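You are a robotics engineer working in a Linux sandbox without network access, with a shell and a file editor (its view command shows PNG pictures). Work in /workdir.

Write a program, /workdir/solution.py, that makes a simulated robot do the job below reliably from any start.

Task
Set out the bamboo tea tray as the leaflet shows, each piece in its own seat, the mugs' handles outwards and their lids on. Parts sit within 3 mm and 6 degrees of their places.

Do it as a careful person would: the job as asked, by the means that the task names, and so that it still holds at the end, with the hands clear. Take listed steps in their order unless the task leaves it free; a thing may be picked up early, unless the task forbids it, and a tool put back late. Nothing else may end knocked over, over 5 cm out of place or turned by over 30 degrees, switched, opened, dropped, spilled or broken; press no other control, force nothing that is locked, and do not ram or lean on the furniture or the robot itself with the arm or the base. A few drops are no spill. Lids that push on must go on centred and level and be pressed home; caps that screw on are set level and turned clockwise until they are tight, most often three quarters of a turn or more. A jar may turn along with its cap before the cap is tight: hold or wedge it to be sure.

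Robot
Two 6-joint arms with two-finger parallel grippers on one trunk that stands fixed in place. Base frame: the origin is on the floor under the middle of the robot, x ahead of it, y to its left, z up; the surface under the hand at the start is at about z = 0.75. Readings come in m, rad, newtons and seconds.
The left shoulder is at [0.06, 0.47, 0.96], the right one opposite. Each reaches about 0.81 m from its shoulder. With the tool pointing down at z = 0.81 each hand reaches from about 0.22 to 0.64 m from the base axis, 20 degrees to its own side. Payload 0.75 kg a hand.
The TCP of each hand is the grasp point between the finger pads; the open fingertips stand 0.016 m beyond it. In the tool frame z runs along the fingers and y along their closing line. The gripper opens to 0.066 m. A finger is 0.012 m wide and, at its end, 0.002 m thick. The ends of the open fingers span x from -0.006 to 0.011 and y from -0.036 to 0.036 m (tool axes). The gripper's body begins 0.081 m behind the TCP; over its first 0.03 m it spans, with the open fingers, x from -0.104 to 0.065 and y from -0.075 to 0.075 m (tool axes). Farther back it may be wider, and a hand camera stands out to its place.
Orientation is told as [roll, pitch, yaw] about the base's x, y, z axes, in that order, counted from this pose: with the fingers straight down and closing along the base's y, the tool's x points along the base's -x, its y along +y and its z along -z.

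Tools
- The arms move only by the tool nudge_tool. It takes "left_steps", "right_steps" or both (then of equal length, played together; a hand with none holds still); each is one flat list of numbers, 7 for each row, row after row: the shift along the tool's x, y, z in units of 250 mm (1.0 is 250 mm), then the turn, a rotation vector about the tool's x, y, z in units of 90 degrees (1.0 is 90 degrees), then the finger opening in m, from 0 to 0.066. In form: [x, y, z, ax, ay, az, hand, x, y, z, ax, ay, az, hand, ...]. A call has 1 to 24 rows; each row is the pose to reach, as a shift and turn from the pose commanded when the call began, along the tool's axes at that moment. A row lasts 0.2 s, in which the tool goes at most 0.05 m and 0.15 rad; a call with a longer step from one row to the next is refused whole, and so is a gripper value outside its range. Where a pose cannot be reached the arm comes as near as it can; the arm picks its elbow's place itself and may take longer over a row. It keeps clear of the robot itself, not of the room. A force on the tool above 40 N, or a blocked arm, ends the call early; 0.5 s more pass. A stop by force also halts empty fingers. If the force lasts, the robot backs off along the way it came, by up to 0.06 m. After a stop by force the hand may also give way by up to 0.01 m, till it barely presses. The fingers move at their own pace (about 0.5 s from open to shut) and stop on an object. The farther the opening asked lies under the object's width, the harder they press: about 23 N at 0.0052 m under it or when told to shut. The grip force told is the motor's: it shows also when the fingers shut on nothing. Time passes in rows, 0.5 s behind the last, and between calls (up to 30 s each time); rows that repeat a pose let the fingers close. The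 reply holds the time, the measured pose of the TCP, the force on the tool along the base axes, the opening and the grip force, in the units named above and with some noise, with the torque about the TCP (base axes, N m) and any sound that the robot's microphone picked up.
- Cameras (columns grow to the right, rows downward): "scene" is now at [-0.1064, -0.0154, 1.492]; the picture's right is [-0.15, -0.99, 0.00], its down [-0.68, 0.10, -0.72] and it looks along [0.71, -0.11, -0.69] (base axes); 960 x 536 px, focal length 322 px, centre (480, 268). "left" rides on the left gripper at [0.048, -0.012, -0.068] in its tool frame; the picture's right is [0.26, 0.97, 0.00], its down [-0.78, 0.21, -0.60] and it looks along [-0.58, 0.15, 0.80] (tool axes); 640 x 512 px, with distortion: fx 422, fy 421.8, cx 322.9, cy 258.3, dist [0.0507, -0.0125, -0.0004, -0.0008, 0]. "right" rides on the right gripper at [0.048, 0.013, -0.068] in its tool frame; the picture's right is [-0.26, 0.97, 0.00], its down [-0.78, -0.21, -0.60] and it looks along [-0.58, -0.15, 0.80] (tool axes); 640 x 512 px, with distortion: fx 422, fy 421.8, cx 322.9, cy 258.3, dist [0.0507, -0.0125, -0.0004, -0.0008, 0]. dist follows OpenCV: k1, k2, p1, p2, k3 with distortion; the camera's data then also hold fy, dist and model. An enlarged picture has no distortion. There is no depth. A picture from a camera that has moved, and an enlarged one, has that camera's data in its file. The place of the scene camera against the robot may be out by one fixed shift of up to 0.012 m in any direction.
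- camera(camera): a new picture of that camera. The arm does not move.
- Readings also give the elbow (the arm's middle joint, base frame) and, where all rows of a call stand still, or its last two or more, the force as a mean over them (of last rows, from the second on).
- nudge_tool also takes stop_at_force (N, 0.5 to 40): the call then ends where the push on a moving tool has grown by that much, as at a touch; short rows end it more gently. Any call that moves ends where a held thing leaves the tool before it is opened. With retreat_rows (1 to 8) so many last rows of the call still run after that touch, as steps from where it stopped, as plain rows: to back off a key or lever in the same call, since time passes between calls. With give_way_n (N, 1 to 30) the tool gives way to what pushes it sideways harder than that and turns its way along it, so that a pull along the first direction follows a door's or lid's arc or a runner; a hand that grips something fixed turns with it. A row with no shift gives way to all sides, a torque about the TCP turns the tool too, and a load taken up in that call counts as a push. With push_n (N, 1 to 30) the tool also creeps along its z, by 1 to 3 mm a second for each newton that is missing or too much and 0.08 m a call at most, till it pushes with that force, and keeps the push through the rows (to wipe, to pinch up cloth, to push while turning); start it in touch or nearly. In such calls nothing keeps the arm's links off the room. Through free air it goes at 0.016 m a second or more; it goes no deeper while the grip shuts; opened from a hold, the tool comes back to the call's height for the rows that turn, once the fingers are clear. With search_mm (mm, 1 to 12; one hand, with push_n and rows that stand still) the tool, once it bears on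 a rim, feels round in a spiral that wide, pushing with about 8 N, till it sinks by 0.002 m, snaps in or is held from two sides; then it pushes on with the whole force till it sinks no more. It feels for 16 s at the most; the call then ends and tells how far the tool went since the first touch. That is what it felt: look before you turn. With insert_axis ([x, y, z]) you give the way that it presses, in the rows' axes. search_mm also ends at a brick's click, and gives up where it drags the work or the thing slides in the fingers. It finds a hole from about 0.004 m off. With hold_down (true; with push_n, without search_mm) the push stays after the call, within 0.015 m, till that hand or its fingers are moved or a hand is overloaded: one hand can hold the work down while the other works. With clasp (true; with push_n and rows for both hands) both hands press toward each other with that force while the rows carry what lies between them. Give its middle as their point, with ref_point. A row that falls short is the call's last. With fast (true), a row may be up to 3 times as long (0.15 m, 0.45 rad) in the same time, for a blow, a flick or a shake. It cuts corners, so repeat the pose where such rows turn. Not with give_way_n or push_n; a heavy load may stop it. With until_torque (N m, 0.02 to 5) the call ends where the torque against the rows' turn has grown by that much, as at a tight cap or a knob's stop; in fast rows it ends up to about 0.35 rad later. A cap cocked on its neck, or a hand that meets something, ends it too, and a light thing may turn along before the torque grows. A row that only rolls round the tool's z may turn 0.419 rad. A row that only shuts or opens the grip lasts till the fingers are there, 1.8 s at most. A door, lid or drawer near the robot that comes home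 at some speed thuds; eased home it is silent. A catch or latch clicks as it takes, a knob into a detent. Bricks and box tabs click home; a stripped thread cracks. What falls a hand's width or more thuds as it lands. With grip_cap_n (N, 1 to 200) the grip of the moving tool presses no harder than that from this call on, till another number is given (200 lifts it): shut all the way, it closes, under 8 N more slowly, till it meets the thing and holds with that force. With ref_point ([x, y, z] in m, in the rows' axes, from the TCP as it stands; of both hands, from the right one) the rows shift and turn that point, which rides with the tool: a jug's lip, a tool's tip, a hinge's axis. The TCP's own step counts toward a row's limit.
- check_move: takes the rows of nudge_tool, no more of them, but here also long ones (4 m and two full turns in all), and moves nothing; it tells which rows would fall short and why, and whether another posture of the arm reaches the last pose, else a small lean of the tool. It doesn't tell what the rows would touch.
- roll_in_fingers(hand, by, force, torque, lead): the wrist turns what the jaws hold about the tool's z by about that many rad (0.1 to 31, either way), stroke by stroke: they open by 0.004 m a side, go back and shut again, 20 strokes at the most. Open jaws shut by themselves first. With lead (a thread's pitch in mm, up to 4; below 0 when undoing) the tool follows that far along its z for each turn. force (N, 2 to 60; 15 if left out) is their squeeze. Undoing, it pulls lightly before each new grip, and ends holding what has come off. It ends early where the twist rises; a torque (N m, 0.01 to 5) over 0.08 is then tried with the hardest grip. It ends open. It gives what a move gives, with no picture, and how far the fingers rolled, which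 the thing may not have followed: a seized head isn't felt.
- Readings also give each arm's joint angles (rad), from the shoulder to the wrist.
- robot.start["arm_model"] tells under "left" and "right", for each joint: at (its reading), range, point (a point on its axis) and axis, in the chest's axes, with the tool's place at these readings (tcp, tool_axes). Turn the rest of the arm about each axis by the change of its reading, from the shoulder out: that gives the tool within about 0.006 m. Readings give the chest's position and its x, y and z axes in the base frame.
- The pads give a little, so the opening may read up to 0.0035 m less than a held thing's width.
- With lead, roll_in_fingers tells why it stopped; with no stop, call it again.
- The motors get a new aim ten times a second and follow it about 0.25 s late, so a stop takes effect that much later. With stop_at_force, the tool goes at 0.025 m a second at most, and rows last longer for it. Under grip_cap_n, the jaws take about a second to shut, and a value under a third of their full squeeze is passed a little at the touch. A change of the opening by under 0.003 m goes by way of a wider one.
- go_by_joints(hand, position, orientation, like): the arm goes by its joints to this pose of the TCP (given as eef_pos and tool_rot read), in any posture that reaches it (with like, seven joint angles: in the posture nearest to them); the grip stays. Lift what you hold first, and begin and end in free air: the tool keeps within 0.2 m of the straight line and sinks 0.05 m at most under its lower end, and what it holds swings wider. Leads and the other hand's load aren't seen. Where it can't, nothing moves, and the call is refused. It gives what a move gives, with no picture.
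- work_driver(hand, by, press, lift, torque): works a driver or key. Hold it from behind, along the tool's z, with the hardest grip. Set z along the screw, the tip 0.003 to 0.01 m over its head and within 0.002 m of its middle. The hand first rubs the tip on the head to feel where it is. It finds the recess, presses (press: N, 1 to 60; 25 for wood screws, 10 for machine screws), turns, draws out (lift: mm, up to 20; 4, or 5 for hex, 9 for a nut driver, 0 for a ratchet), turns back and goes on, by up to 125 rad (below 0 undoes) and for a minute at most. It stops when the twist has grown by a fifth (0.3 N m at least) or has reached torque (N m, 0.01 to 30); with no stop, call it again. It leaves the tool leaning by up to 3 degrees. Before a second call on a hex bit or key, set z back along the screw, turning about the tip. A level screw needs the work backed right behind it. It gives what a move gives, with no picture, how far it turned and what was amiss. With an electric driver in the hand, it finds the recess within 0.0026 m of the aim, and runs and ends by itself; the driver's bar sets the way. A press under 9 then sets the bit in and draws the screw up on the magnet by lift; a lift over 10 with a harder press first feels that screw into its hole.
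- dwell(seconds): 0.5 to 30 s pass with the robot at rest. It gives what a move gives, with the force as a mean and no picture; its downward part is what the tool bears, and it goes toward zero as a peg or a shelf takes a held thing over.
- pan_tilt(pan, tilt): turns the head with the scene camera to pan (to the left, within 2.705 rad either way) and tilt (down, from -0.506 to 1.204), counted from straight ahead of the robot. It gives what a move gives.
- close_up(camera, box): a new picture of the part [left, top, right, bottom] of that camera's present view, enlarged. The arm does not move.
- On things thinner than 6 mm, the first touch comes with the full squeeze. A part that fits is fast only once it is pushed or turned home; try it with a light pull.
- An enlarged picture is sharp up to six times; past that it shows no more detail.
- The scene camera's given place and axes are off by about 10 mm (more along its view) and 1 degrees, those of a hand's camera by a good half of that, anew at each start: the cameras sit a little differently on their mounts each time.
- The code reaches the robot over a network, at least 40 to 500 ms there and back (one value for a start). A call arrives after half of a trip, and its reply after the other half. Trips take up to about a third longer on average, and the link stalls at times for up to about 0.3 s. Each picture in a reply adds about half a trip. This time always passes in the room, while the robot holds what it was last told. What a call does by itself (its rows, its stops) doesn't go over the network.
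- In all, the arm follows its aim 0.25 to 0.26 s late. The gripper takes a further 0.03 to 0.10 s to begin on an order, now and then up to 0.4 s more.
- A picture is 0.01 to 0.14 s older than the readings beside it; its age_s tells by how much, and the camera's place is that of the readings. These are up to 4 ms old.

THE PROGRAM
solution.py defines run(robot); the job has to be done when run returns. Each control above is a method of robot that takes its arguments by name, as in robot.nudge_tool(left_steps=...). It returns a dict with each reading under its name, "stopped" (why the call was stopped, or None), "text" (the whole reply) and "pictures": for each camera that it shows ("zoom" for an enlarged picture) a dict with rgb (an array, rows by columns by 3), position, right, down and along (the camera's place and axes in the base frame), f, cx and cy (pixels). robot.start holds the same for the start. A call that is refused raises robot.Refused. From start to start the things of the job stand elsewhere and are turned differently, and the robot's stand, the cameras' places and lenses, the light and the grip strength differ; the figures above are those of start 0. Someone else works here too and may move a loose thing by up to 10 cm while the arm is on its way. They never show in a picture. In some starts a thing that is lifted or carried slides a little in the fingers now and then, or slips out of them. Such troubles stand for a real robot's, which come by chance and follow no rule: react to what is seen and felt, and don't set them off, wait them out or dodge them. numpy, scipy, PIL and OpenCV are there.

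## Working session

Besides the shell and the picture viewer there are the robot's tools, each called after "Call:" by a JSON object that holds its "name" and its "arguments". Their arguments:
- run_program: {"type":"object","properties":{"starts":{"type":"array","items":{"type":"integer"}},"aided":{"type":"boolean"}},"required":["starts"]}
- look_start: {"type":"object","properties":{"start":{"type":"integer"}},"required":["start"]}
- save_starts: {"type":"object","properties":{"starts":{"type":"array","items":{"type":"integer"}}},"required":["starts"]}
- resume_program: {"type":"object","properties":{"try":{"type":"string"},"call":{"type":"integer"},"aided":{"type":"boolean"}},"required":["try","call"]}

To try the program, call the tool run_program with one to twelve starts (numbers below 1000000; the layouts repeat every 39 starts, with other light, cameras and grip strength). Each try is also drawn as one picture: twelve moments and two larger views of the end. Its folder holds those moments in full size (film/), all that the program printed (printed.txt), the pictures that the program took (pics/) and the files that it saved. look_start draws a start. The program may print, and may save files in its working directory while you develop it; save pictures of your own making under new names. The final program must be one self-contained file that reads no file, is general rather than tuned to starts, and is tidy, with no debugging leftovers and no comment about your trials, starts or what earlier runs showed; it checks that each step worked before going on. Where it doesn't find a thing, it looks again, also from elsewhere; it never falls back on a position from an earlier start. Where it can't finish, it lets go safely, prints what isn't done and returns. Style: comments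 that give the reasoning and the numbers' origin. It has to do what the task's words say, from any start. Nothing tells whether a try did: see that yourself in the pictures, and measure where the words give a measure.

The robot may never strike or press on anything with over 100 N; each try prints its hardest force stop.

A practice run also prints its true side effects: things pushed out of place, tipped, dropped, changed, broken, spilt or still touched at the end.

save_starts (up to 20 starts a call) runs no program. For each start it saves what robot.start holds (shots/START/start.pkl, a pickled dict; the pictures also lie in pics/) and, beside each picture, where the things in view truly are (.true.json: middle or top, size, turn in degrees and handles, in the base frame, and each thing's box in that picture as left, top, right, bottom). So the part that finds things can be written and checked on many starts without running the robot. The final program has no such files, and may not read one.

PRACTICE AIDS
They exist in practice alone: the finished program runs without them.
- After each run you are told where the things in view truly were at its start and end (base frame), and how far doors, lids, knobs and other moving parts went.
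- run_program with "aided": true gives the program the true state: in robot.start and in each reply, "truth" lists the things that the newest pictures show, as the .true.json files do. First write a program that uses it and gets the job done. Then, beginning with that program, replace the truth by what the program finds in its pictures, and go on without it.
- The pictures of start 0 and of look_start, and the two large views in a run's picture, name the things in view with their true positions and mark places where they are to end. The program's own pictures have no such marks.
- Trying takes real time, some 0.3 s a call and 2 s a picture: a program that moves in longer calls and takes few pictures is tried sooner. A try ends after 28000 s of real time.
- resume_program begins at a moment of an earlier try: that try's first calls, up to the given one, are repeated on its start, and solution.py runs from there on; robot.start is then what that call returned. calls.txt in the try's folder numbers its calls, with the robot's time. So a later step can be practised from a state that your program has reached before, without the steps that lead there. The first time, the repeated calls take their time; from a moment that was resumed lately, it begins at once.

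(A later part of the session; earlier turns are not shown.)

```bash
cd /workdir && cat src/n_carry.py src/o_job.py
```

```text
# --------------------------------------------------------------------------
# Handling one piece.
# --------------------------------------------------------------------------

class Rethink(Exception):
    """Nothing is amiss, but a closer look has outdated the plan."""


class Carry:
    HOVER = 22 * MM  # over a piece or a rim, before a look has refined the estimate

    def __init__(self, moves, eyes, route):
        self.moves, self.eyes, self.scene = moves, eyes, eyes.scene
        self.piece, self.seat, self.watcher = route.piece, route.seat, None

    def run(self, leg):
        """Picks the piece up and sets it down; a grip that turns out otherwise gets a new route."""
        self.pick(leg)
        for _ in range(6):
            try:
                if leg.taker:
                    self.pass_over(leg)
                    leg = leg.taker
                return self.put_down(leg)
            except Rethink:
                leg = Route(self.scene, self.piece, self.seat, self.moves.rng).first_leg()
                if not leg:
                    break
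        raise Trouble(f"the {self.piece.name} cannot be set down as it is held")

    def way_out(self, pose, tool, width):
        """The direction in which open fingers leave the piece: out of a hollow, else upward."""
        if width < 7 * MM and self.piece.name in ("mug", "organiser"):
            return pose[:3, 2]
        return unit(Z - tool[2, 1] * tool[:3, 1])

    def above(self, pose, tool, width):
        """Two tool poses on the way to a grip: clear of the piece's top, and just short of it."""
        near = shifted(tool, 16 * MM * self.way_out(pose, tool, width))
        top = apply(pose, self.piece.kind.skin)[:, 2].max()
        return shifted(near, max(top + self.HOVER - apply(near, PAD)[2], 8 * MM) * Z), near

    def gripped_now(self, leg):
        """The pose in which a leg's grip will hold the piece, by the latest estimate."""
        now = self.piece.kind.aligned(self.piece.pose, leg.origin)
        if np.linalg.norm(now[:3, 3] - leg.origin[:3, 3]) > 8 * MM or turn_angle(now, leg.origin) > 0.2:
            raise Rethink
        return now @ inv(leg.origin) @ leg.gripped

    def close_on(self, arm, leg, pose):
        """Shuts the fingers and checks by their width that they hold the piece."""
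        piece = self.piece
        arm.set_fingers(0)
        if not max(leg.width - 6 * MM, 0.2 * MM) < arm.width < leg.width + 3 * MM:
            piece.misses += 1
            raise Trouble(f"the {arm.side} hand missed the {piece.name}")
        arm.held, arm.held_width, arm.linkage.load = piece, arm.width, piece.kind.mass
        across = arm.pose[:3, 1]  # the pads have centred it between them
        piece.put(shifted(pose, -across * (across @ arm.miss(pose @ leg.grip))),
                  piece.slack(1 * DEG, 0.3 * MM), arm.linkage)
        piece.loosen(piece.nudge(1.6))

    def pick(self, leg):
        arm, piece = self.moves.arms[leg.side], self.piece
        self.moves.make_way_for(arm, piece.middle)
        arm.opening = leg.opening
        self.moves.travel(arm, self.above(leg.gripped, leg.gripped @ leg.grip, leg.width)[0])
        if not self.eyes.glance():
            raise Trouble("something has been moved")
        view = arm.view()
        if self.scene.observe(view).get(piece) is not None and not self.scene.refind(view, piece):
            raise Trouble(f"the {piece.name} is not where it was")
        if self.seat.holds(piece):
            raise Rethink
        pose = self.gripped_now(leg)
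        hover, near = self.above(pose, pose @ leg.grip, leg.width)
        arm.glide([hover, near], Arm.APPROACH)
        try:
            if self.eyes.check(arm, piece, closely=False) is False:
                raise Trouble(f"the {piece.name} is not where it was")
            pose = self.gripped_now(leg)
        except Rethink:
            arm.glide([hover], Arm.APPROACH)
            raise
        tool = pose @ leg.grip
        arm.glide([shifted(tool, 0.7 * (near[:3, 3] - tool[:3, 3])), tool], 1.5 * Arm.CREEP, free=False)
        arm.settle(tool, 1.2 * MM)
        fast = self.scene.is_held_fast(piece)
        self.close_on(arm, leg, pose)
        arm.glide([shifted(arm.pose, (36 if fast else 20) * MM * Z)], 2 * Arm.CREEP, free=False)

    def grip_now(self, arm, leg):
        """The tool's pose in the held piece's frame, by the latest estimate."""
        return inv(self.piece.kind.aligned(self.piece.pose, arm.pose @ inv(leg.grip))) @ arm.pose

    def check_held(self, arm, closely=True):
        if self.eyes.check(arm, self.piece, closely, self.watcher) is False:
            raise Trouble(f"the {self.piece.name} is not in the {arm.side} hand as thought")

    def check_grip(self, arm, leg):
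        """A route's margins cover a grip that is off by a few degrees and millimetres."""
        self.check_held(arm)
        grip = self.grip_now(arm, leg)
        if (turn_angle(grip, leg.grip) > 5 * DEG
                or np.linalg.norm(apply(grip, PAD) - apply(leg.grip, PAD)) > 3 * MM):
            raise Rethink

    def pass_over(self, leg):
        take = leg.taker
        giver, taker = self.moves.arms[leg.side], self.moves.arms[take.side]
        self.watcher = None
        self.moves.make_way_for(giver, leg.target[:3, 3])
        self.moves.travel(giver, leg.target @ leg.grip)
        self.check_grip(giver, leg)
        giver.glide([leg.target @ self.grip_now(giver, leg)], Arm.APPROACH)
        taker.opening = take.opening
        try:
            for back in (0.1, 0.035, 0.015, 0):
                tool = self.gripped_now(take) @ take.grip @ pose_of(pos=-back * Z)
                if back == 0.1:
                    self.moves.travel(taker, tool)
                    continue
                taker.glide([tool], Arm.APPROACH if back else Arm.CREEP * 2)
                giver.view()
                if back:
                    self.eyes.check(taker, self.piece, closely=back > 0.02)
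            taker.settle(tool, 1 * MM)
            self.close_on(taker, take, self.gripped_now(take))
        except (Trouble, Rethink):
            self.withdraw(taker, take)
            raise Rethink from None
        self.withdraw(giver, leg)

    def withdraw(self, arm, leg):
        """Takes one hand away from a piece that the other holds."""
        arm.let_go(leg.opening + 4 * MM)
        if not self.moves.is_parked(arm):
            arm.glide([arm.pose @ pose_of(pos=-0.06 * Z)], Arm.APPROACH)
            self.moves.park(arm)

    def target(self, leg):
        return self.seat.kind.aligned(self.seat.pose(), leg.target) if leg.seated else leg.target

    def tool_at(self, arm, leg, height, aside=0.0):
        """Where the hand has to be for the piece to be so high over its target."""
        return shifted(self.target(leg), height * Z + aside) @ self.grip_now(arm, leg)

    def height(self, leg):
        """How high the piece's foot is over its target; a caught, tilted one counts by its high end."""
        skin = self.piece.kind.skin
        rise = (skin[skin[:, 2] < 0.5 * MM] @ self.piece.pose[2, :3]).max()
        return self.piece.pose[2, 3] - self.target(leg)[2, 3] + max(rise - 1.2 * MM, 0)

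    def stroke(self, arm, leg, goal, aside):
        """Lowers the piece to a height, and looks how far it has come."""
        goal = leg.drop if goal < leg.drop + 2 * MM else goal
        arm.glide([self.tool_at(arm, leg, goal, aside)], Arm.CREEP, free=False)
        self.piece.loosen(self.piece.nudge(0.5))
        self.seat.carrier().loosen(self.seat.carrier().nudge(0.3))
        self.check_held(arm, closely=False)
        return self.height(leg)

    def insert(self, arm, leg):
        """Lowers the piece into its seat in short strokes, each checked by a look.

        The hand scatters by half a millimetre, about as much as the tightest seats allow.
        A stroke that a rim stops presses with a few newtons only, and is tried anew; after the
        third the aim spirals outward, in case the estimate itself is off.
        """
        seat = self.seat
        rim = height = seat.depth
        for attempt in range(20):
            aside = 0.3 * MM * np.sqrt(max(attempt - 2, 0)) * turn(2.4 * attempt * Z)[0]
            if attempt:
                arm.glide([shifted(arm.pose, (rim + 6 * MM - height) * Z)], 1.5 * Arm.CREEP, free=False)
            arm.glide([self.tool_at(arm, leg, rim + 4 * MM, aside)], 1.5 * Arm.CREEP)
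            self.check_held(arm, closely=attempt % 3 == 0)
            arm.settle(self.tool_at(arm, leg, rim + 3 * MM, aside), seat.slack,
                       apply(inv(arm.pose), self.piece.pose[:3, 3]))
            height, needed = self.stroke(arm, leg, rim - 4 * MM, aside), rim - 2.2 * MM
            while leg.drop + 2 * MM < height < needed:
                height, needed = self.stroke(arm, leg, height - 11 * MM, 0), height - 5 * MM
            if height <= leg.drop + 2 * MM:
                return
            rim = height if height < seat.depth - 8 * MM else seat.depth
        raise Trouble(f"the {self.piece.name} does not go into its seat")

    def put_down(self, leg):
        """Lowers the piece into its seat or onto a spot, and draws the open hand clear."""
        arm, piece, carrier = self.moves.arms[leg.side], self.piece, self.seat.carrier()
        depth = self.seat.depth * leg.seated
        self.moves.make_way_for(arm, leg.target[:3, 3])
        self.moves.travel(arm, self.tool_at(arm, leg, depth + self.HOVER))
        self.watcher = None
        if leg.seated:
            lower = piece.kind.skin[piece.kind.skin[:, 2] < 14 * MM]
            self.watcher = self.moves.post_watcher(
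                arm, self.tool_at(arm, leg, depth),
                apply(shifted(leg.target, (depth + 2 * MM) * Z), lower[::len(lower) // 16 + 1]))
        self.check_grip(arm, leg)
        if leg.seated and carrier.misses > 1:
            raise Trouble(f"the {carrier.name} is not where it was")
        if leg.seated:
            self.insert(arm, leg)
        else:
            arm.glide([self.tool_at(arm, leg, height) for height in (8 * MM, 0)], Arm.CREEP, free=False)
        pose = shifted(piece.pose, (self.target(leg)[2, 3] - piece.pose[2, 3]) * Z)
        arm.let_go(leg.opening)
        piece.put(pose, piece.slack(2 * DEG, 1.2 * MM), carrier if leg.seated else None)
        arm.glide(self.above(pose, arm.pose, leg.width)[::-1], Arm.APPROACH, free=False)
        if self.eyes.check(arm, piece, True, self.watcher) is False:
            piece.forget()
            raise Trouble(f"the {piece.name} did not stay where it was put")


# --------------------------------------------------------------------------
# The job.
# --------------------------------------------------------------------------

def leaflet(tray):
    """The seats, step by step.  Within a step those come first that others would bar."""
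    organiser = Seat("organiser", tray, (*ORGANISER_POCKET, 6), 10, 0.6)
    sticks = [Seat("coffee stick" if x > 70 else "sugar stick", tray, (x, y, 17), 23, 0.7, (0, 8))
              for x, y in STICK_HOLES]
    dividers = [Seat("divider", organiser, (0, y, 4), 36, 0.4, (0, 8, 16)) for y in DIVIDER_GROOVES]
    milk = [Seat("milk", tray, (x, y, 6), 10, 0.9) for x, y in MILK_POCKETS]
    cartons = [Seat(colour + " carton", organiser, (0, y, 4), 52, 0.7, (0, 8, 15, 22))
               for colour, y in (("red", 50), ("yellow", 0), ("green", -50))]
    spoons = [Seat("spoon", tray, (-50, y, 11), 8, 0.9) for y in SPOON_GROOVES]
    mugs = [Seat("mug", tray, (x, y, 8), 8, 0.9) for x, y in MUG_POCKETS[::-1]]
    infusers = [Seat("infuser", mug, (0, 0, 33), 52, 1.5) for mug in mugs]
    lids = [Seat("lid", infuser, (0, 0, 59), 5, 0.6) for infuser in infusers]
    return [[organiser] + sticks, dividers + milk, cartons, spoons + mugs, infusers, lids]


class Job:
    TRIES = 8  # for each seat; a route with relays takes up to three

    def __init__(self, robot):
        self.scene, self.rng = Scene(), np.random.default_rng(0)
        self.scene.arms = [Arm(robot, self.scene.belief, side) for side in SIDES]
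        self.eyes, self.moves = Eyes(robot, self.scene), Moves(robot, self.scene, self.rng)
        self.steps = leaflet(self.scene.tray)
        self.seats = [seat for step in self.steps for seat in step]
        self.tries = collections.Counter()

    def begin(self):
        for arm in self.scene.arms:
            self.moves.resync(arm)
        self.eyes.open()
        self.eyes.survey()
        for arm in self.scene.arms:
            self.moves.calibrate(arm)

    def review(self):
        """Notes which seats are filled."""
        for seat in self.seats:
            seat.piece = next(filter(seat.holds, self.scene.pieces), None)

    def loose(self, kind):
        seated = [seat.piece for seat in self.seats]
        return [piece for piece in self.scene.pieces if piece.kind is kind and piece not in seated]

    def next_route(self, seats):
        """The cheapest route of a loose piece to the first of some seats that has one."""
        for seat in seats:
            routes = [Route(self.scene, piece, seat, self.rng) for piece in self.loose(seat.kind)
                      if piece.known]
            legs = [(route, leg) for route in routes for leg in [route.first_leg()] if leg]
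            if legs:
                return min(legs, key=lambda pair: pair[1].cost)
        return None

    def set_down(self, arm):
        """Lowers what a hand holds onto the nearest free spot, just as it hangs."""
        piece, count = arm.held, 500
        terrain, hand = Terrain(self.scene, [piece]), hand_points(arm.side, 0.03)
        points = np.vstack([apply(inv(arm.pose) @ piece.pose, piece.kind.skin), hand[::4]])
        shifts = self.rng.normal(0, 0.12, (count, 3))
        shifts[:, 2] = TABLE_Z + 2 * MM - apply(arm.pose, points)[:, 2].min()
        tools = shifted(np.tile(arm.pose, (count, 1, 1)), shifts)
        cost = effort(arm.side, tools, 40 * MM) + 10 * np.linalg.norm(shifts, axis=1)
        cost[terrain.headroom(tools, points)[:, 4] < 0] = np.inf
        cost[~self.scene.open_ground.ravel()[terrain.cells(tools[:, :3, 3])]] = np.inf
        if np.isfinite(cost.min()):
            arm.glide([shifted(arm.pose, 40 * MM * Z)], Arm.APPROACH, free=False)
            self.moves.travel(arm, shifted(tools[np.argmin(cost)], 30 * MM * Z))
            arm.glide([tools[np.argmin(cost)]], 2 * Arm.CREEP, free=False)

    def recover(self):
        """After trouble: sets down what is still held, backs off and looks at everything."""
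        for arm in self.scene.arms:
            piece = arm.held
            if piece:
                with contextlib.suppress(Trouble):
                    arm.set_fingers(0)  # this also checks that it is still there
                    self.set_down(arm)
                piece.forget()
            for _ in range(3):
                with contextlib.suppress(Trouble):
                    if not self.moves.is_parked(arm):
                        arm.let_go(max(arm.opening, arm.width + 2 * FINGER_GAP))
                        arm.glide([raised(arm.side, arm.pose, arm.pose[2, 3] + 0.05)], Arm.APPROACH, False)
                        self.moves.park(arm)
        self.eyes.survey()

    def work(self):
        """Fills the seats in the leaflet's order, as far as they can be filled."""
        while True:
            self.review()
            wanted = [[seat for seat in step
                       if not seat.piece and seat.carrier() and self.tries[seat] < self.TRIES]
                      for step in self.steps]
            seats = next(filter(None, wanted), None)
            if not seats:
                return
            found = self.next_route(seats)
            self.tries.update([found[0].seat] if found else 3 * seats)
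            try:
                if found:
                    Carry(self.moves, self.eyes, found[0]).run(found[1])
                else:
                    self.recover()
                    self.moves.hunt([piece for seat in seats for piece in self.loose(seat.kind)])
            except Rethink:
                continue
            except Trouble:
                self.recover()


def run(robot):
    job = Job(robot)
    job.begin()
    job.work()
    for arm in job.scene.arms:
        job.moves.park(arm)
    for seat in job.seats:
        if not seat.piece:
            print(f"Not done: a {seat.kind.name} is not in its seat.")
```

Call:
{"name": "run_program", "arguments": {"starts": [2,10,8,3,6,11,9,13], "aided": true}}

```text
start 2: the program ran to its end; ended at 623 s after 352 calls; force stops 0; side effects: none; picture: runs/014_start2/film.png
truly, at the start (base frame, m): bamboo tea tray middle [0.44, -0.045, 0.77], turned -90.0 degrees; infuser mug middle [0.552, 0.428, 0.793], turned -165.0 degrees; tea infuser middle [0.436, 0.192, 0.79], turned 170.0 degrees; wooden mug lid middle [0.274, 0.374, 0.772], turned 15.0 degrees; tray spoon middle [0.355, 0.272, 0.771], turned -90.0 degrees; infuser mug middle [0.548, 0.192, 0.801], turned 90.0 degrees; tea infuser middle [0.419, 0.434, 0.782], turned -5.0 degrees; wooden mug lid middle [0.325, 0.196, 0.772], turned -90.0 degrees; tray spoon middle [0.548, 0.339, 0.764], turned 98.0 degrees; tea organiser middle [0.54, -0.362, 0.778], turned -90.0 degrees; divider middle [0.385, -0.272, 0.784], turned -90.0 degrees; milk portion middle [0.238, -0.105, 0.763], turned 81.0 degrees; divider middle [0.385, -0.322, 0.784], turned -90.0 degrees; milk portion middle [0.294, -0.54, 0.763], turned -146.0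 degrees; breakfast tea carton middle [0.465, -0.362, 0.79], turned -90.0 degrees; masala tea carton middle [0.465, -0.44, 0.79], turned -90.0 degrees
truly, at the end (base frame, m): bamboo tea tray middle [0.44, -0.045, 0.77], turned -90.0 degrees; infuser mug middle [0.552, 0.428, 0.793], turned -165.0 degrees; tea infuser middle [0.436, 0.192, 0.79], turned 170.0 degrees; wooden mug lid middle [0.274, 0.374, 0.772], turned 15.0 degrees; tray spoon middle [0.355, 0.272, 0.771], turned -90.0 degrees; infuser mug middle [0.548, 0.192, 0.801], turned 90.0 degrees; tea infuser middle [0.419, 0.434, 0.782], turned -5.0 degrees; wooden mug lid middle [0.325, 0.196, 0.772], turned -90.0 degrees; tray spoon middle [0.548, 0.339, 0.764], turned 98.0 degrees; tea organiser middle [0.516, -0.048, 0.776], turned 90.0 degrees; divider middle [0.515, -0.023, 0.786], turned 90.0 degrees; milk portion middle [0.238, -0.105, 0.763], turned 81.0 degrees; divider middle [0.516, -0.073, 0.786], turned 90.0 degrees; milk portion middle [0.294, -0.54, 0.763], turned -146.0 degrees; breakfast tea carton middle [0.517, 0.003, 0.792], turned 90.0 degrees; masala tea carton middle [0.516, -0.048, 0.792], turned 90.0 degrees
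SystemError: time limit

start 10: the program ran to its end; ended at 620 s after 294 calls; force stops 0; side effects: tt divider1 is still touched; picture: runs/014_start10/film.png
truly, at the start (base frame, m): bamboo tea tray middle [0.44, 0.105, 0.77], turned -90.0 degrees; infuser mug middle [0.546, 0.498, 0.801], turned 0.0 degrees; tea infuser middle [0.429, 0.535, 0.79], turned -105.0 degrees; wooden mug lid middle [0.325, 0.498, 0.772], turned -90.0 degrees; tray spoon middle [0.311, 0.326, 0.763], turned -79.0 degrees; infuser mug middle [0.62, 0.331, 0.799], turned -172.0 degrees; tea infuser middle [0.472, 0.331, 0.79], turned 87.0 degrees; wooden mug lid middle [0.553, 0.603, 0.764], turned -72.0 degrees; tray spoon middle [0.263, 0.5, 0.761], turned -4.0 degrees; tea organiser middle [0.54, -0.212, 0.778], turned -90.0 degrees; divider middle [0.385, -0.122, 0.784], turned -90.0 degrees; milk portion middle [0.259, 0.024, 0.763], turned -137.0 degrees; divider middle [0.385, -0.172, 0.784], turned -90.0 degrees; milk portion middle [0.303, -0.376, 0.763], turned 167.0 degrees; breakfast tea carton middle [0.465, -0.212, 0.79], turned -90.0 degrees; masala tea carton middle [0.465, -0.29, 0.79], turned -90.0 degrees
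truly, at the end (base frame, m): bamboo tea tray middle [0.436, 0.102, 0.77], turned -91.0 degrees; infuser mug middle [0.546, 0.498, 0.801], turned 0.0 degrees; tea infuser middle [0.429, 0.535, 0.79], turned -105.0 degrees; wooden mug lid middle [0.325, 0.498, 0.772], turned -90.0 degrees; tray spoon middle [0.311, 0.326, 0.763], turned -79.0 degrees; infuser mug middle [0.62, 0.331, 0.799], turned -172.0 degrees; tea infuser middle [0.472, 0.331, 0.79], turned 87.0 degrees; wooden mug lid middle [0.553, 0.603, 0.764], turned -72.0 degrees; tray spoon middle [0.263, 0.5, 0.761], turned -4.0 degrees; tea organiser middle [0.512, 0.096, 0.776], turned 89.0 degrees; divider middle [0.512, 0.122, 0.786], turned -91.0 degrees; milk portion middle [0.259, 0.024, 0.763], turned -137.0 degrees; divider middle [0.512, 0.071, 0.803], turned 89.0 degrees; milk portion middle [0.303, -0.376, 0.763], turned 167.0 degrees; breakfast tea carton middle [0.465, -0.212, 0.79], turned -90.0 degrees; masala tea carton middle [0.465, -0.29, 0.79], turned -90.0 degrees
SystemError: time limit

start 8: the program ran to its end; ended at 575 s after 346 calls; force stops 0; side effects: none; picture: runs/014_start8/film.png
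truly, at the start (base frame, m): bamboo tea tray middle [0.44, -0.045, 0.77], turned -90.0 degrees; infuser mug middle [0.59, 0.471, 0.793], turned 151.0 degrees; tea infuser middle [0.427, 0.348, 0.79], turned -90.0 degrees; wooden mug lid middle [0.388, 0.471, 0.764], turned -76.0 degrees; tray spoon middle [0.247, 0.309, 0.756], turned 172.0 degrees; infuser mug middle [0.599, 0.223, 0.801], turned -2.0 degrees; tea infuser middle [0.427, 0.196, 0.79], turned -90.0 degrees; wooden mug lid middle [0.34, 0.272, 0.772], turned 136.0 degrees; tray spoon middle [0.578, 0.34, 0.762], turned 81.0 degrees; tea organiser middle [0.54, -0.362, 0.778], turned -90.0 degrees; divider middle [0.385, -0.272, 0.784], turned -90.0 degrees; milk portion middle [0.267, -0.091, 0.763], turned -12.0 degrees; divider middle [0.385, -0.322, 0.784], turned -90.0 degrees; milk portion middle [0.385, -0.45, 0.771], turned -90.0 degrees; breakfast tea carton middle [0.622, -0.137, 0.782], turned 77.0 degrees; masala tea carton middle [0.274, -0.521, 0.782], turned -148.0 degrees
truly, at the end (base frame, m): bamboo tea tray middle [0.44, -0.045, 0.77], turned -90.0 degrees; infuser mug middle [0.59, 0.471, 0.793], turned 151.0 degrees; tea infuser middle [0.427, 0.348, 0.79], turned -90.0 degrees; wooden mug lid middle [0.388, 0.471, 0.764], turned -76.0 degrees; tray spoon middle [0.247, 0.309, 0.756], turned 172.0 degrees; infuser mug middle [0.599, 0.223, 0.801], turned -2.0 degrees; tea infuser middle [0.427, 0.196, 0.79], turned -90.0 degrees; wooden mug lid middle [0.34, 0.272, 0.772], turned 136.0 degrees; tray spoon middle [0.578, 0.34, 0.762], turned 81.0 degrees; tea organiser middle [0.516, -0.049, 0.776], turned 90.0 degrees; divider middle [0.516, -0.075, 0.786], turned 90.0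 degrees; milk portion middle [0.267, -0.091, 0.763], turned -12.0 degrees; divider middle [0.516, -0.025, 0.786], turned 90.0 degrees; milk portion middle [0.385, -0.45, 0.771], turned -90.0 degrees; breakfast tea carton middle [0.517, 0.0, 0.792], turned 90.0 degrees; masala tea carton middle [0.515, -0.049, 0.792], turned 90.0 degrees

start 3: the program ran to its end; ended at 296 s after 144 calls; force stops 0; side effects: tt stick1 is still touched; picture: runs/014_start3/film.png
truly, at the start (base frame, m): bamboo tea tray middle [0.49, -0.095, 0.77], turned -90.0 degrees; infuser mug middle [0.621, 0.321, 0.801], turned 75.0 degrees; tea infuser middle [0.484, 0.404, 0.782], turned 86.0 degrees; wooden mug lid middle [0.3, 0.329, 0.769], turned 13.0 degrees; tray spoon middle [0.305, 0.065, 0.756], turned -159.0 degrees; infuser mug middle [0.596, 0.146, 0.801], turned 0.0 degrees; tea infuser middle [0.358, 0.184, 0.79], turned 79.0 degrees; wooden mug lid middle [0.405, 0.286, 0.772], turned -68.0 degrees; tray spoon middle [0.5, 0.26, 0.768], turned -176.0 degrees; tea organiser middle [0.59, -0.412, 0.778], turned -90.0 degrees; divider middle [0.435, -0.322, 0.784], turned -90.0 degrees; milk portion middle [0.341, -0.592, 0.763], turned -120.0 degrees; divider middle [0.435, -0.372, 0.784], turned -90.0 degrees; milk portion middle [0.435, -0.5, 0.771], turned -90.0 degrees; breakfast tea carton middle [0.666, -0.185, 0.782], turned 56.0 degrees; masala tea carton middle [0.515, -0.49, 0.79], turned -90.0 degrees
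truly, at the end (base frame, m): bamboo tea tray middle [0.49, -0.095, 0.77], turned -90.0 degrees; infuser mug middle [0.621, 0.321, 0.801], turned 75.0 degrees; tea infuser middle [0.484, 0.404, 0.782], turned 86.0 degrees; wooden mug lid middle [0.3, 0.329, 0.769], turned 13.0 degrees; tray spoon middle [0.305, 0.065, 0.756], turned -159.0 degrees; infuser mug middle [0.596, 0.146, 0.801], turned 0.0 degrees; tea infuser middle [0.358, 0.184, 0.79], turned 79.0 degrees; wooden mug lid middle [0.405, 0.286, 0.772], turned -68.0 degrees; tray spoon middle [0.5, 0.26, 0.768], turned -176.0 degrees; tea organiser middle [0.59, -0.412, 0.778], turned -90.0 degrees; divider middle [0.435, -0.322, 0.784], turned -90.0 degrees; milk portion middle [0.341, -0.592, 0.763], turned -120.0 degrees; divider middle [0.435, -0.372, 0.784], turned -90.0 degrees; milk portion middle [0.435, -0.5, 0.771], turned -90.0 degrees; breakfast tea carton middle [0.666, -0.185, 0.782], turned 56.0 degrees; masala tea carton middle [0.515, -0.49, 0.79], turned -90.0 degrees
Refused: row 1 steps farther than a row can; nothing moved

start 6: the program ran to its end; ended at 623 s after 292 calls; force stops 0; side effects: tt milk1 is still touched; picture: runs/014_start6/film.png
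truly, at the start (base frame, m): bamboo tea tray middle [0.49, 0.105, 0.77], turned -90.0 degrees; infuser mug middle [0.549, 0.452, 0.801], turned -97.0 degrees; tea infuser middle [0.556, 0.584, 0.782], turned -179.0 degrees; wooden mug lid middle [0.322, 0.502, 0.772], turned -128.0 degrees; tray spoon middle [0.465, 0.539, 0.761], turned -173.0 degrees; infuser mug middle [0.596, 0.346, 0.801], turned 0.0 degrees; tea infuser middle [0.477, 0.346, 0.79], turned -90.0 degrees; wooden mug lid middle [0.316, 0.16, 0.764], turned -7.0 degrees; tray spoon middle [0.681, 0.362, 0.756], turned -175.0 degrees; tea organiser middle [0.59, -0.212, 0.778], turned -90.0 degrees; divider middle [0.435, -0.122, 0.784], turned -90.0 degrees; milk portion middle [0.325, -0.395, 0.763], turned -94.0 degrees; divider middle [0.435, -0.172, 0.784], turned -90.0 degrees; milk portion middle [0.435, -0.3, 0.771], turned -90.0 degrees; breakfast tea carton middle [0.515, -0.212, 0.79], turned -90.0 degrees; masala tea carton middle [0.515, -0.29, 0.79], turned -90.0 degrees
truly, at the end (base frame, m): bamboo tea tray middle [0.49, 0.105, 0.77], turned -90.0 degrees; infuser mug middle [0.549, 0.452, 0.801], turned -97.0 degrees; tea infuser middle [0.556, 0.584, 0.782], turned -179.0 degrees; wooden mug lid middle [0.322, 0.502, 0.772], turned -128.0 degrees; tray spoon middle [0.465, 0.539, 0.761], turned -173.0 degrees; infuser mug middle [0.596, 0.346, 0.801], turned 0.0 degrees; tea infuser middle [0.477, 0.346, 0.79], turned -90.0 degrees; wooden mug lid middle [0.316, 0.16, 0.764], turned -7.0 degrees; tray spoon middle [0.681, 0.362, 0.756], turned -175.0 degrees; tea organiser middle [0.59, -0.212, 0.778], turned -90.0 degrees; divider middle [0.435, -0.122, 0.784], turned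 -90.0 degrees; milk portion middle [0.406, -0.41, 0.763], turned -95.0 degrees; divider middle [0.435, -0.172, 0.784], turned -90.0 degrees; milk portion middle [0.541, -0.202, 1.031], turned 33.0 degrees; breakfast tea carton middle [0.515, -0.212, 0.79], turned -90.0 degrees; masala tea carton middle [0.515, -0.29, 0.79], turned -90.0 degrees
SystemError: time limit

start 11: the program ran to its end; ended at 623 s after 344 calls; force stops 0; side effects: tt stick3 is still touched; picture: runs/014_start11/film.png
truly, at the start (base frame, m): bamboo tea tray middle [0.49, 0.005, 0.77], turned -90.0 degrees; infuser mug middle [0.605, 0.449, 0.799], turned -37.0 degrees; tea infuser middle [0.477, 0.424, 0.79], turned -10.0 degrees; wooden mug lid middle [0.342, 0.431, 0.772], turned 32.0 degrees; tray spoon middle [0.294, 0.18, 0.756], turned 167.0 degrees; infuser mug middle [0.691, 0.213, 0.796], turned -81.0 degrees; tea infuser middle [0.486, 0.253, 0.79], turned -94.0 degrees; wooden mug lid middle [0.367, 0.297, 0.772], turned 57.0 degrees; tray spoon middle [0.593, 0.308, 0.764], turned -6.0 degrees; tea organiser middle [0.59, -0.312, 0.778], turned -90.0 degrees; divider middle [0.435, -0.222, 0.784], turned -90.0 degrees; milk portion middle [0.662, -0.084, 0.763], turned -48.0 degrees; divider middle [0.435, -0.272, 0.784], turned -90.0 degrees; milk portion middle [0.321, -0.048, 0.763], turned -142.0 degrees; breakfast tea carton middle [0.515, -0.312, 0.79], turned -90.0 degrees; masala tea carton middle [0.355, -0.531, 0.782], turned 39.0 degrees
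truly, at the end (base frame, m): bamboo tea tray middle [0.49, 0.005, 0.77], turned -90.0 degrees; infuser mug middle [0.605, 0.449, 0.799], turned -37.0 degrees; tea infuser middle [0.477, 0.424, 0.79], turned -10.0 degrees; wooden mug lid middle [0.342, 0.431, 0.772], turned 32.0 degrees; tray spoon middle [0.294, 0.18, 0.756], turned 167.0 degrees; infuser mug middle [0.691, 0.213, 0.796], turned -81.0 degrees; tea infuser middle [0.486, 0.253, 0.79], turned -94.0 degrees; wooden mug lid middle [0.367, 0.297, 0.772], turned 57.0 degrees; tray spoon middle [0.593, 0.308, 0.764], turned -6.0 degrees; tea organiser middle [0.59, -0.312, 0.778], turned -90.0 degrees; divider middle [0.435, -0.222, 0.784], turned -90.0 degrees; milk portion middle [0.662, -0.084, 0.763], turned -48.0 degrees; divider middle [0.435, -0.272, 0.784], turned -90.0 degrees; milk portion middle [0.321, -0.048, 0.763], turned -142.0 degrees; breakfast tea carton middle [0.515, -0.312, 0.79], turned -90.0 degrees; masala tea carton middle [0.355, -0.531, 0.782], turned 39.0 degrees
SystemError: time limit

start 9: the program ran to its end; ended at 588 s after 342 calls; force stops 0; side effects: none; picture: runs/014_start9/film.png
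truly, at the start (base frame, m): bamboo tea tray middle [0.44, -0.045, 0.77], turned -90.0 degrees; infuser mug middle [0.546, 0.348, 0.801], turned 0.0 degrees; tea infuser middle [0.427, 0.348, 0.79], turned -90.0 degrees; wooden mug lid middle [0.325, 0.348, 0.772], turned -90.0 degrees; tray spoon middle [0.355, 0.272, 0.771], turned -90.0 degrees; infuser mug middle [0.638, 0.198, 0.796], turned -75.0 degrees; tea infuser middle [0.291, 0.471, 0.782], turned 150.0 degrees; wooden mug lid middle [0.261, 0.091, 0.764], turned -10.0 degrees; tray spoon middle [0.463, 0.439, 0.756], turned 64.0 degrees; tea organiser middle [0.54, -0.362, 0.778], turned -90.0 degrees; divider middle [0.385, -0.272, 0.784], turned -90.0 degrees; milk portion middle [0.385, -0.38, 0.771], turned -90.0 degrees; divider middle [0.385, -0.322, 0.784], turned -90.0 degrees; milk portion middle [0.294, -0.513, 0.767], turned 3.0 degrees; breakfast tea carton middle [0.597, -0.216, 0.782], turned 129.0 degrees; masala tea carton middle [0.465, -0.44, 0.79], turned -90.0 degrees
truly, at the end (base frame, m): bamboo tea tray middle [0.44, -0.045, 0.77], turned -90.0 degrees; infuser mug middle [0.378, -0.157, 0.801], turned -90.0 degrees; tea infuser middle [0.38, -0.143, 0.823], turned 63.0 degrees; wooden mug lid middle [0.378, 0.053, 0.863], turned -134.0 degrees; tray spoon middle [0.355, 0.272, 0.771], turned -90.0 degrees; infuser mug middle [0.376, 0.068, 0.801], turned 90.0 degrees; tea infuser middle [0.377, 0.052, 0.823], turned 87.0 degrees; wooden mug lid middle [0.38, -0.143, 0.863], turned -85.0 degrees; tray spoon middle [0.463, 0.439, 0.756], turned 64.0 degrees; tea organiser middle [0.54, -0.362, 0.778], turned -90.0 degrees; divider middle [0.385, -0.272, 0.784], turned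 -90.0 degrees; milk portion middle [0.385, -0.38, 0.771], turned -90.0 degrees; divider middle [0.385, -0.322, 0.784], turned -90.0 degrees; milk portion middle [0.294, -0.513, 0.767], turned 3.0 degrees; breakfast tea carton middle [0.597, -0.216, 0.782], turned 129.0 degrees; masala tea carton middle [0.465, -0.44, 0.79], turned -90.0 degrees

start 13: the program ran to its end; ended at 515 s after 284 calls; force stops 0; side effects: none; picture: runs/014_start13/film.png
truly, at the start (base frame, m): bamboo tea tray middle [0.49, -0.095, 0.77], turned -90.0 degrees; infuser mug middle [0.579, 0.334, 0.801], turned 165.0 degrees; tea infuser middle [0.356, 0.381, 0.782], turned -159.0 degrees; wooden mug lid middle [0.311, 0.091, 0.769], turned 174.0 degrees; tray spoon middle [0.313, -0.041, 0.756], turned -17.0 degrees; infuser mug middle [0.693, 0.146, 0.793], turned 99.0 degrees; tea infuser middle [0.483, 0.145, 0.79], turned -90.0 degrees; wooden mug lid middle [0.34, 0.185, 0.772], turned 88.0 degrees; tray spoon middle [0.57, 0.222, 0.771], turned -90.0 degrees; tea organiser middle [0.59, -0.412, 0.778], turned -90.0 degrees; divider middle [0.435, -0.322, 0.784], turned -90.0 degrees; milk portion middle [0.294, -0.594, 0.763], turned -83.0 degrees; divider middle [0.435, -0.372, 0.784], turned -90.0 degrees; milk portion middle [0.435, -0.5, 0.771], turned -90.0 degrees; breakfast tea carton middle [0.515, -0.412, 0.79], turned -90.0 degrees; masala tea carton middle [0.515, -0.49, 0.79], turned -90.0 degrees
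truly, at the end (base frame, m): bamboo tea tray middle [0.49, -0.095, 0.77], turned -90.0 degrees; infuser mug middle [0.428, -0.207, 0.801], turned -90.0 degrees; tea infuser middle [0.356, 0.381, 0.782], turned -159.0 degrees; wooden mug lid middle [0.427, -0.191, 0.863], turned 52.0 degrees; tray spoon middle [0.439, -0.071, 0.767], turned -90.0 degrees; infuser mug middle [0.697, 0.148, 0.793], turned 82.0 degrees; tea infuser middle [0.427, -0.192, 0.823], turned 7.0 degrees; wooden mug lid middle [0.34, 0.185, 0.772], turned 88.0 degrees; tray spoon middle [0.57, 0.222, 0.771], turned -90.0 degrees; tea organiser middle [0.59, -0.412, 0.778], turned -90.0 degrees; divider middle [0.435, -0.322, 0.784], turned -90.0 degrees; milk portion middle [0.294, -0.594, 0.763], turned -83.0 degrees; divider middle [0.435, -0.372, 0.784], turned -90.0 degrees; milk portion middle [0.435, -0.5, 0.771], turned -90.0 degrees; breakfast tea carton middle [0.515, -0.412, 0.79], turned -90.0 degrees; masala tea carton middle [0.515, -0.49, 0.79], turned -90.0 degrees
```

```bash
cd /workdir; cat exp/sum.sh; for s in 2 10 8; do echo "== $s"; W=220 exp/sum.sh 014_start$s; done
```

```text
#!/bin/sh
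# sum.sh run : one line for each carry, with the count of settles (pecks) and the troubles
awk '/CARRY|SEATED|TROUBLE|NO ROUTE|NOTE|STOPPED|REFUSED|SURVEY|END|Error/ {if(n) printf "   (%d pecks)\n", n; n=0; print} /settled/ {n++}' runs/$1/log.txt | grep -v "SEATED\|SURVEY missing \[\]\|NOTE fingers True" | sed -e 's/  */ /g' -e 's/\[ /[/g' -e 's/ \]/]/g' -e 's/\.[0-9]\([] ]\)/\1/g' -e 's/\.\([] ]\)/\1/g' -e 's/ seat \[[^]]*\]//' -e 's/pad\[[^]]*\] //g' | cut -c1-${W:-130}
== 2
 5 c9 SURVEY missing ['milk'] cpu 11
 80 c35 CARRY organiser [538 -355 778] tilt 0 right cost 0 w42 lean 20>20 seat drop 0 cpu 19
 (7 pecks)
 223 c126 CARRY divider [382 -267 784] tilt 0 right cost 0 w4 lean 30>30 seat drop 0 cpu 32
 (1 pecks)
 292 c166 CARRY divider [382 -317 783] tilt 0 right cost 0 w4 lean 20>20 seat drop 0 cpu 38
 (6 pecks)
 444 c259 CARRY red carton [462 -356 790] tilt 0 right cost 0 w27 lean 40>40 seat drop 0 cpu 54
 (1 pecks)
 521 c302 CARRY yellow carton [463 -434 789] tilt 0 right cost 0 w27 lean 30>30 seat drop 0 cpu 66
 (1 pecks)
 600 c345 CARRY green carton [617 -165 782] tilt 0 right cost 2 w43 lean 20>20 seat drop 22 cpu 76
 if _S['t'] > _S.get('limit', 1e9) or os.path.exists('/workdir/STOP'): raise SystemError('time limit')
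SystemError: time limit
 622 c353 END cpu 77
== 10
 5 c9 SURVEY missing ['divider'] cpu 12
 74 c31 CARRY organiser [526 -215 778] tilt 0 right cost 5 w42 lean 40>40 seat drop 0 cpu 20
 98 c42 TROUBLE in pick the right hand missed the organiser
 112 c51 SURVEY missing ['divider'] cpu 8
 112 c51 CARRY organiser [548 -203 776] tilt 0 right cost 4 w42 lean 40>40 seat drop 0 cpu 30
 150 c63 TROUBLE in pick the right hand missed the organiser
 165 c72 SURVEY missing ['divider'] cpu 8
 165 c72 CARRY organiser [569 -186 775] tilt 7 right cost 4 w42 lean 36>40 seat drop 0 cpu 39
 184 c76 TROUBLE in pick the organiser is not where it was
 203 c85 SURVEY missing ['divider'] cpu 8
 203 c85 CARRY organiser [631 -163 768] tilt 3 right cost 4 w42 lean 38>40 seat drop 0 cpu 52
 (3 pecks)
 331 c146 CARRY divider [376 -126 779] tilt 1 left cost 4 w34 lean 40>40 seat drop 16 cpu 58
 (1 pecks)
 408 c184 plan cpu 0 NO ROUTE ['divider']
 436 c198 NOTE hunt []
 436 c198 CARRY divider [374 -175 783] tilt 1 right cost 5 w34 lean 50>50 seat drop 16 cpu 73
 (7 pecks)
 if _S['t'] > _S.get('limit', 1e9) or os.path.exists('/workdir/STOP'): raise SystemError('time limit')
SystemError: time limit
 620 c295 END cpu 95
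== 8
 77 c34 CARRY organiser [549 -358 777] tilt 0 right cost 0 w42 lean 20>20 seat drop 0 cpu 23
 (1 pecks)
 141 c72 CARRY divider [392 -318 784] tilt 0 right cost 0 w4 lean 30>30 seat drop 0 cpu 30
 (4 pecks)
 253 c147 CARRY divider [391 -268 784] tilt 0 right cost 0 w4 lean 20>20 seat drop 0 cpu 41
 (1 pecks)
 319 c190 CARRY red carton [628 -133 782] tilt 0 right cost 2 w27 lean 40>40 seat drop 0 cpu 49
 (1 pecks)
 396 c234 plan cpu 0 NO ROUTE ['divider']
 421 c248 NOTE hunt []
 421 c248 plan cpu 0 NO ROUTE ['divider']
 421 c252 NOTE hunt []
 421 c252 plan cpu 0 NO ROUTE ['divider']
 421 c256 NOTE hunt []
 421 c256 CARRY yellow carton [281 -518 781] tilt 0 right cost 0 w27 lean 30>30 seat drop 0 cpu 70
 (1 pecks)
 493 c295 CARRY green carton [262 -185 779] tilt 0 right cost 0 w27 lean 20>20 seat drop 0 cpu 79
 (2 pecks)
 572 c346 END cpu 95
```

```bash
cd /workdir && for s in 3 6 11 9 13; do echo "== $s"; W=220 exp/sum.sh 014_start$s; done
```

```text
== 3
 83 c34 CARRY coffee stick [342 -386 801] tilt 0 right cost 1 w12 lean 40>40 seat drop 0 cpu 26
 (3 pecks)
 178 c92 CARRY coffee stick [343 -486 800] tilt 1 right cost 2 w12 lean 61>60 seat drop 0 cpu 32
 239 c110 TROUBLE in pick the right hand missed the coffee stick
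 256 c123 CARRY coffee stick [343 -486 800] tilt 0 right cost 2 w12 lean 50>50 seat drop 8 cpu 37
 293 c143 NOTE rethink in put_down 
 293 c143 NOTE new leg right cost 1 w11 lean 50>50 seat drop 8
 293 c144 REFUSED nudge_tool row 1 steps farther than a row can; nothing moved
 293 c144 END cpu 40
== 6
 81 c32 CARRY coffee stick [359 -194 800] tilt 0 left cost 2 w12 lean 50>50 seat drop 0 cpu 28
 (1 pecks)
 158 c74 CARRY coffee stick [359 -294 800] tilt 1 right cost 5 w12 lean 20>40 HAND left cost 0 w12 lean 30>50 seat drop 0 cpu 36
 (3 pecks)
 319 c157 CARRY sugar stick [360 -144 800] tilt 0 left cost 0 w12 lean 40>40 seat drop 0 cpu 48
 (1 pecks)
 409 c198 CARRY sugar stick [359 -244 800] tilt 0 right cost 5 w12 lean 50>40 HAND left cost 0 w12 lean 30>20 seat drop 0 cpu 58
 (1 pecks)
 552 c266 CARRY milk [328 -402 764] tilt 0 right cost 0 w39 lean 40>40 seat drop 0 cpu 71
 570 c273 TROUBLE in pick the milk is not where it was
 586 c281 CARRY milk [439 -308 772] tilt 0 right cost 0 w39 lean 40>40 seat drop 0 cpu 84
 if _S['t'] > _S.get('limit', 1e9) or os.path.exists('/workdir/STOP'): raise SystemError('time limit')
SystemError: time limit
 622 c293 END cpu 85
== 11
 75 c33 CARRY coffee stick [367 -386 800] tilt 1 right cost 5 w12 lean 20>40 HAND left cost 0 w12 lean 30>50 seat drop 0 cpu 24
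 (5 pecks)
 232 c130 CARRY coffee stick [365 -286 801] tilt 1 right cost 5 w12 lean 20>40 HAND left cost 0 w12 lean 30>50 seat drop 0 cpu 35
 (7 pecks)
 445 c256 CARRY sugar stick [365 -236 800] tilt 0 right cost 3 w12 lean 60>60 seat drop 0 cpu 53
 (1 pecks)
 521 c298 CARRY sugar stick [365 -337 800] tilt 0 right cost 5 w12 lean 50>40 HAND left cost 0 w12 lean 30>20 seat drop 0 cpu 64
 if _S['t'] > _S.get('limit', 1e9) or os.path.exists('/workdir/STOP'): raise SystemError('time limit')
SystemError: time limit
 623 c345 END cpu 70
== 9
 64 c33 CARRY mug [543 366 801] tilt 0 left cost 2 w4 lean 0>0 relay [280 24 750] cpu 21
 98 c50 CARRY mug [294 32 793] tilt 0 right cost 0 w4 lean 0>0 seat drop 0 cpu 26
 (1 pecks)
 153 c85 CARRY mug [638 216 796] tilt 9 left cost 4 w4 lean 8>10 seat drop 0 cpu 35
 200 c104 NOTE rethink in put_down 
 200 c104 NOTE new leg left cost 1 w6 lean 10>16 seat drop 0
 (2 pecks)
 229 c130 CARRY infuser [426 363 790] tilt 0 left cost 1 w56 lean 40>40 seat drop 0 cpu 45
 275 c148 TROUBLE in pick the left hand missed the infuser
 295 c161 CARRY infuser [426 363 790] tilt 0 left cost 1 w56 lean 40>40 seat drop 0 cpu 53
 340 c181 NOTE rethink in put_down 
 340 c181 NOTE new leg left cost 0 w54 lean 40>35 seat drop 0
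 348 c186 NOTE rethink in put_down 
 348 c186 NOTE new leg left cost 0 w54 lean 35>40 seat drop 0
 (1 pecks)
 381 c218 CARRY infuser [288 485 781] tilt 0 left cost 0 w56 lean 0>0 seat drop 0 cpu 65
 (1 pecks)
 436 c257 CARRY lid [263 103 765] tilt 1 right cost 0 w16 lean 20>20 seat drop 0 cpu 76
 (1 pecks)
 487 c287 CARRY lid [324 361 772] tilt 0 left cost 0 w16 lean 0>0 seat drop 0 cpu 83
 (1 pecks)
 543 c321 plan cpu 5 NO ROUTE ['spoon', 'spoon']
 571 c334 NOTE hunt []
 571 c334 plan cpu 4 NO ROUTE ['spoon', 'spoon']
 571 c338 NOTE hunt []
 571 c338 plan cpu 4 NO ROUTE ['spoon', 'spoon']
 571 c342 NOTE hunt []
 571 c342 END cpu 114
== 13
 70 c34 CARRY mug [588 330 801] tilt 0 left cost 5 w4 lean 20>20 relay [336 -135 750] cpu 21
 123 c57 CARRY mug [347 -123 793] tilt 0 right cost 0 w4 lean 0>0 seat drop 0 cpu 27
 (1 pecks)
 181 c91 CARRY mug [702 141 793] tilt 0 left cost 6 w10 lean 40>40 seat drop 0 cpu 36
 215 c103 TROUBLE in pick the left hand missed the mug
 228 c112 CARRY mug [703 142 793] tilt 1 left cost 9 w10 lean 40>40 seat drop 0 cpu 42
 256 c124 TROUBLE in pick the left hand missed the mug
 267 c133 plan cpu 2 NO ROUTE ['mug']
 267 c137 NOTE hunt []
 267 c137 plan cpu 2 NO ROUTE ['mug']
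 267 c141 NOTE hunt []
 267 c141 CARRY infuser [491 141 790] tilt 0 right cost 2 w56 lean 50>50 seat drop 0 cpu 57
 332 c161 NOTE rethink in put_down 
 332 c161 NOTE new leg right cost 0 w54 lean 50>47 seat drop 0
 (1 pecks)
 362 c189 CARRY lid [324 88 760] tilt 14 right cost 0 w16 lean 14>0 seat drop 0 cpu 67
 385 c197 NOTE rethink in pick 
 385 c197 CARRY lid [318 88 768] tilt 14 right cost 0 w16 lean 14>0 seat drop 0 cpu 70
 (1 pecks)
 428 c225 CARRY spoon [320 -44 755] tilt 1 right cost 0 w6 lean 1>0 seat drop 0 cpu 77
 (2 pecks)
 478 c262 plan cpu 1 NO ROUTE ['spoon']
 502 c276 NOTE hunt []
 502 c276 plan cpu 1 NO ROUTE ['spoon']
 502 c280 NOTE hunt []
 502 c280 plan cpu 1 NO ROUTE ['spoon']
 502 c284 NOTE hunt []
 502 c284 END cpu 95
```

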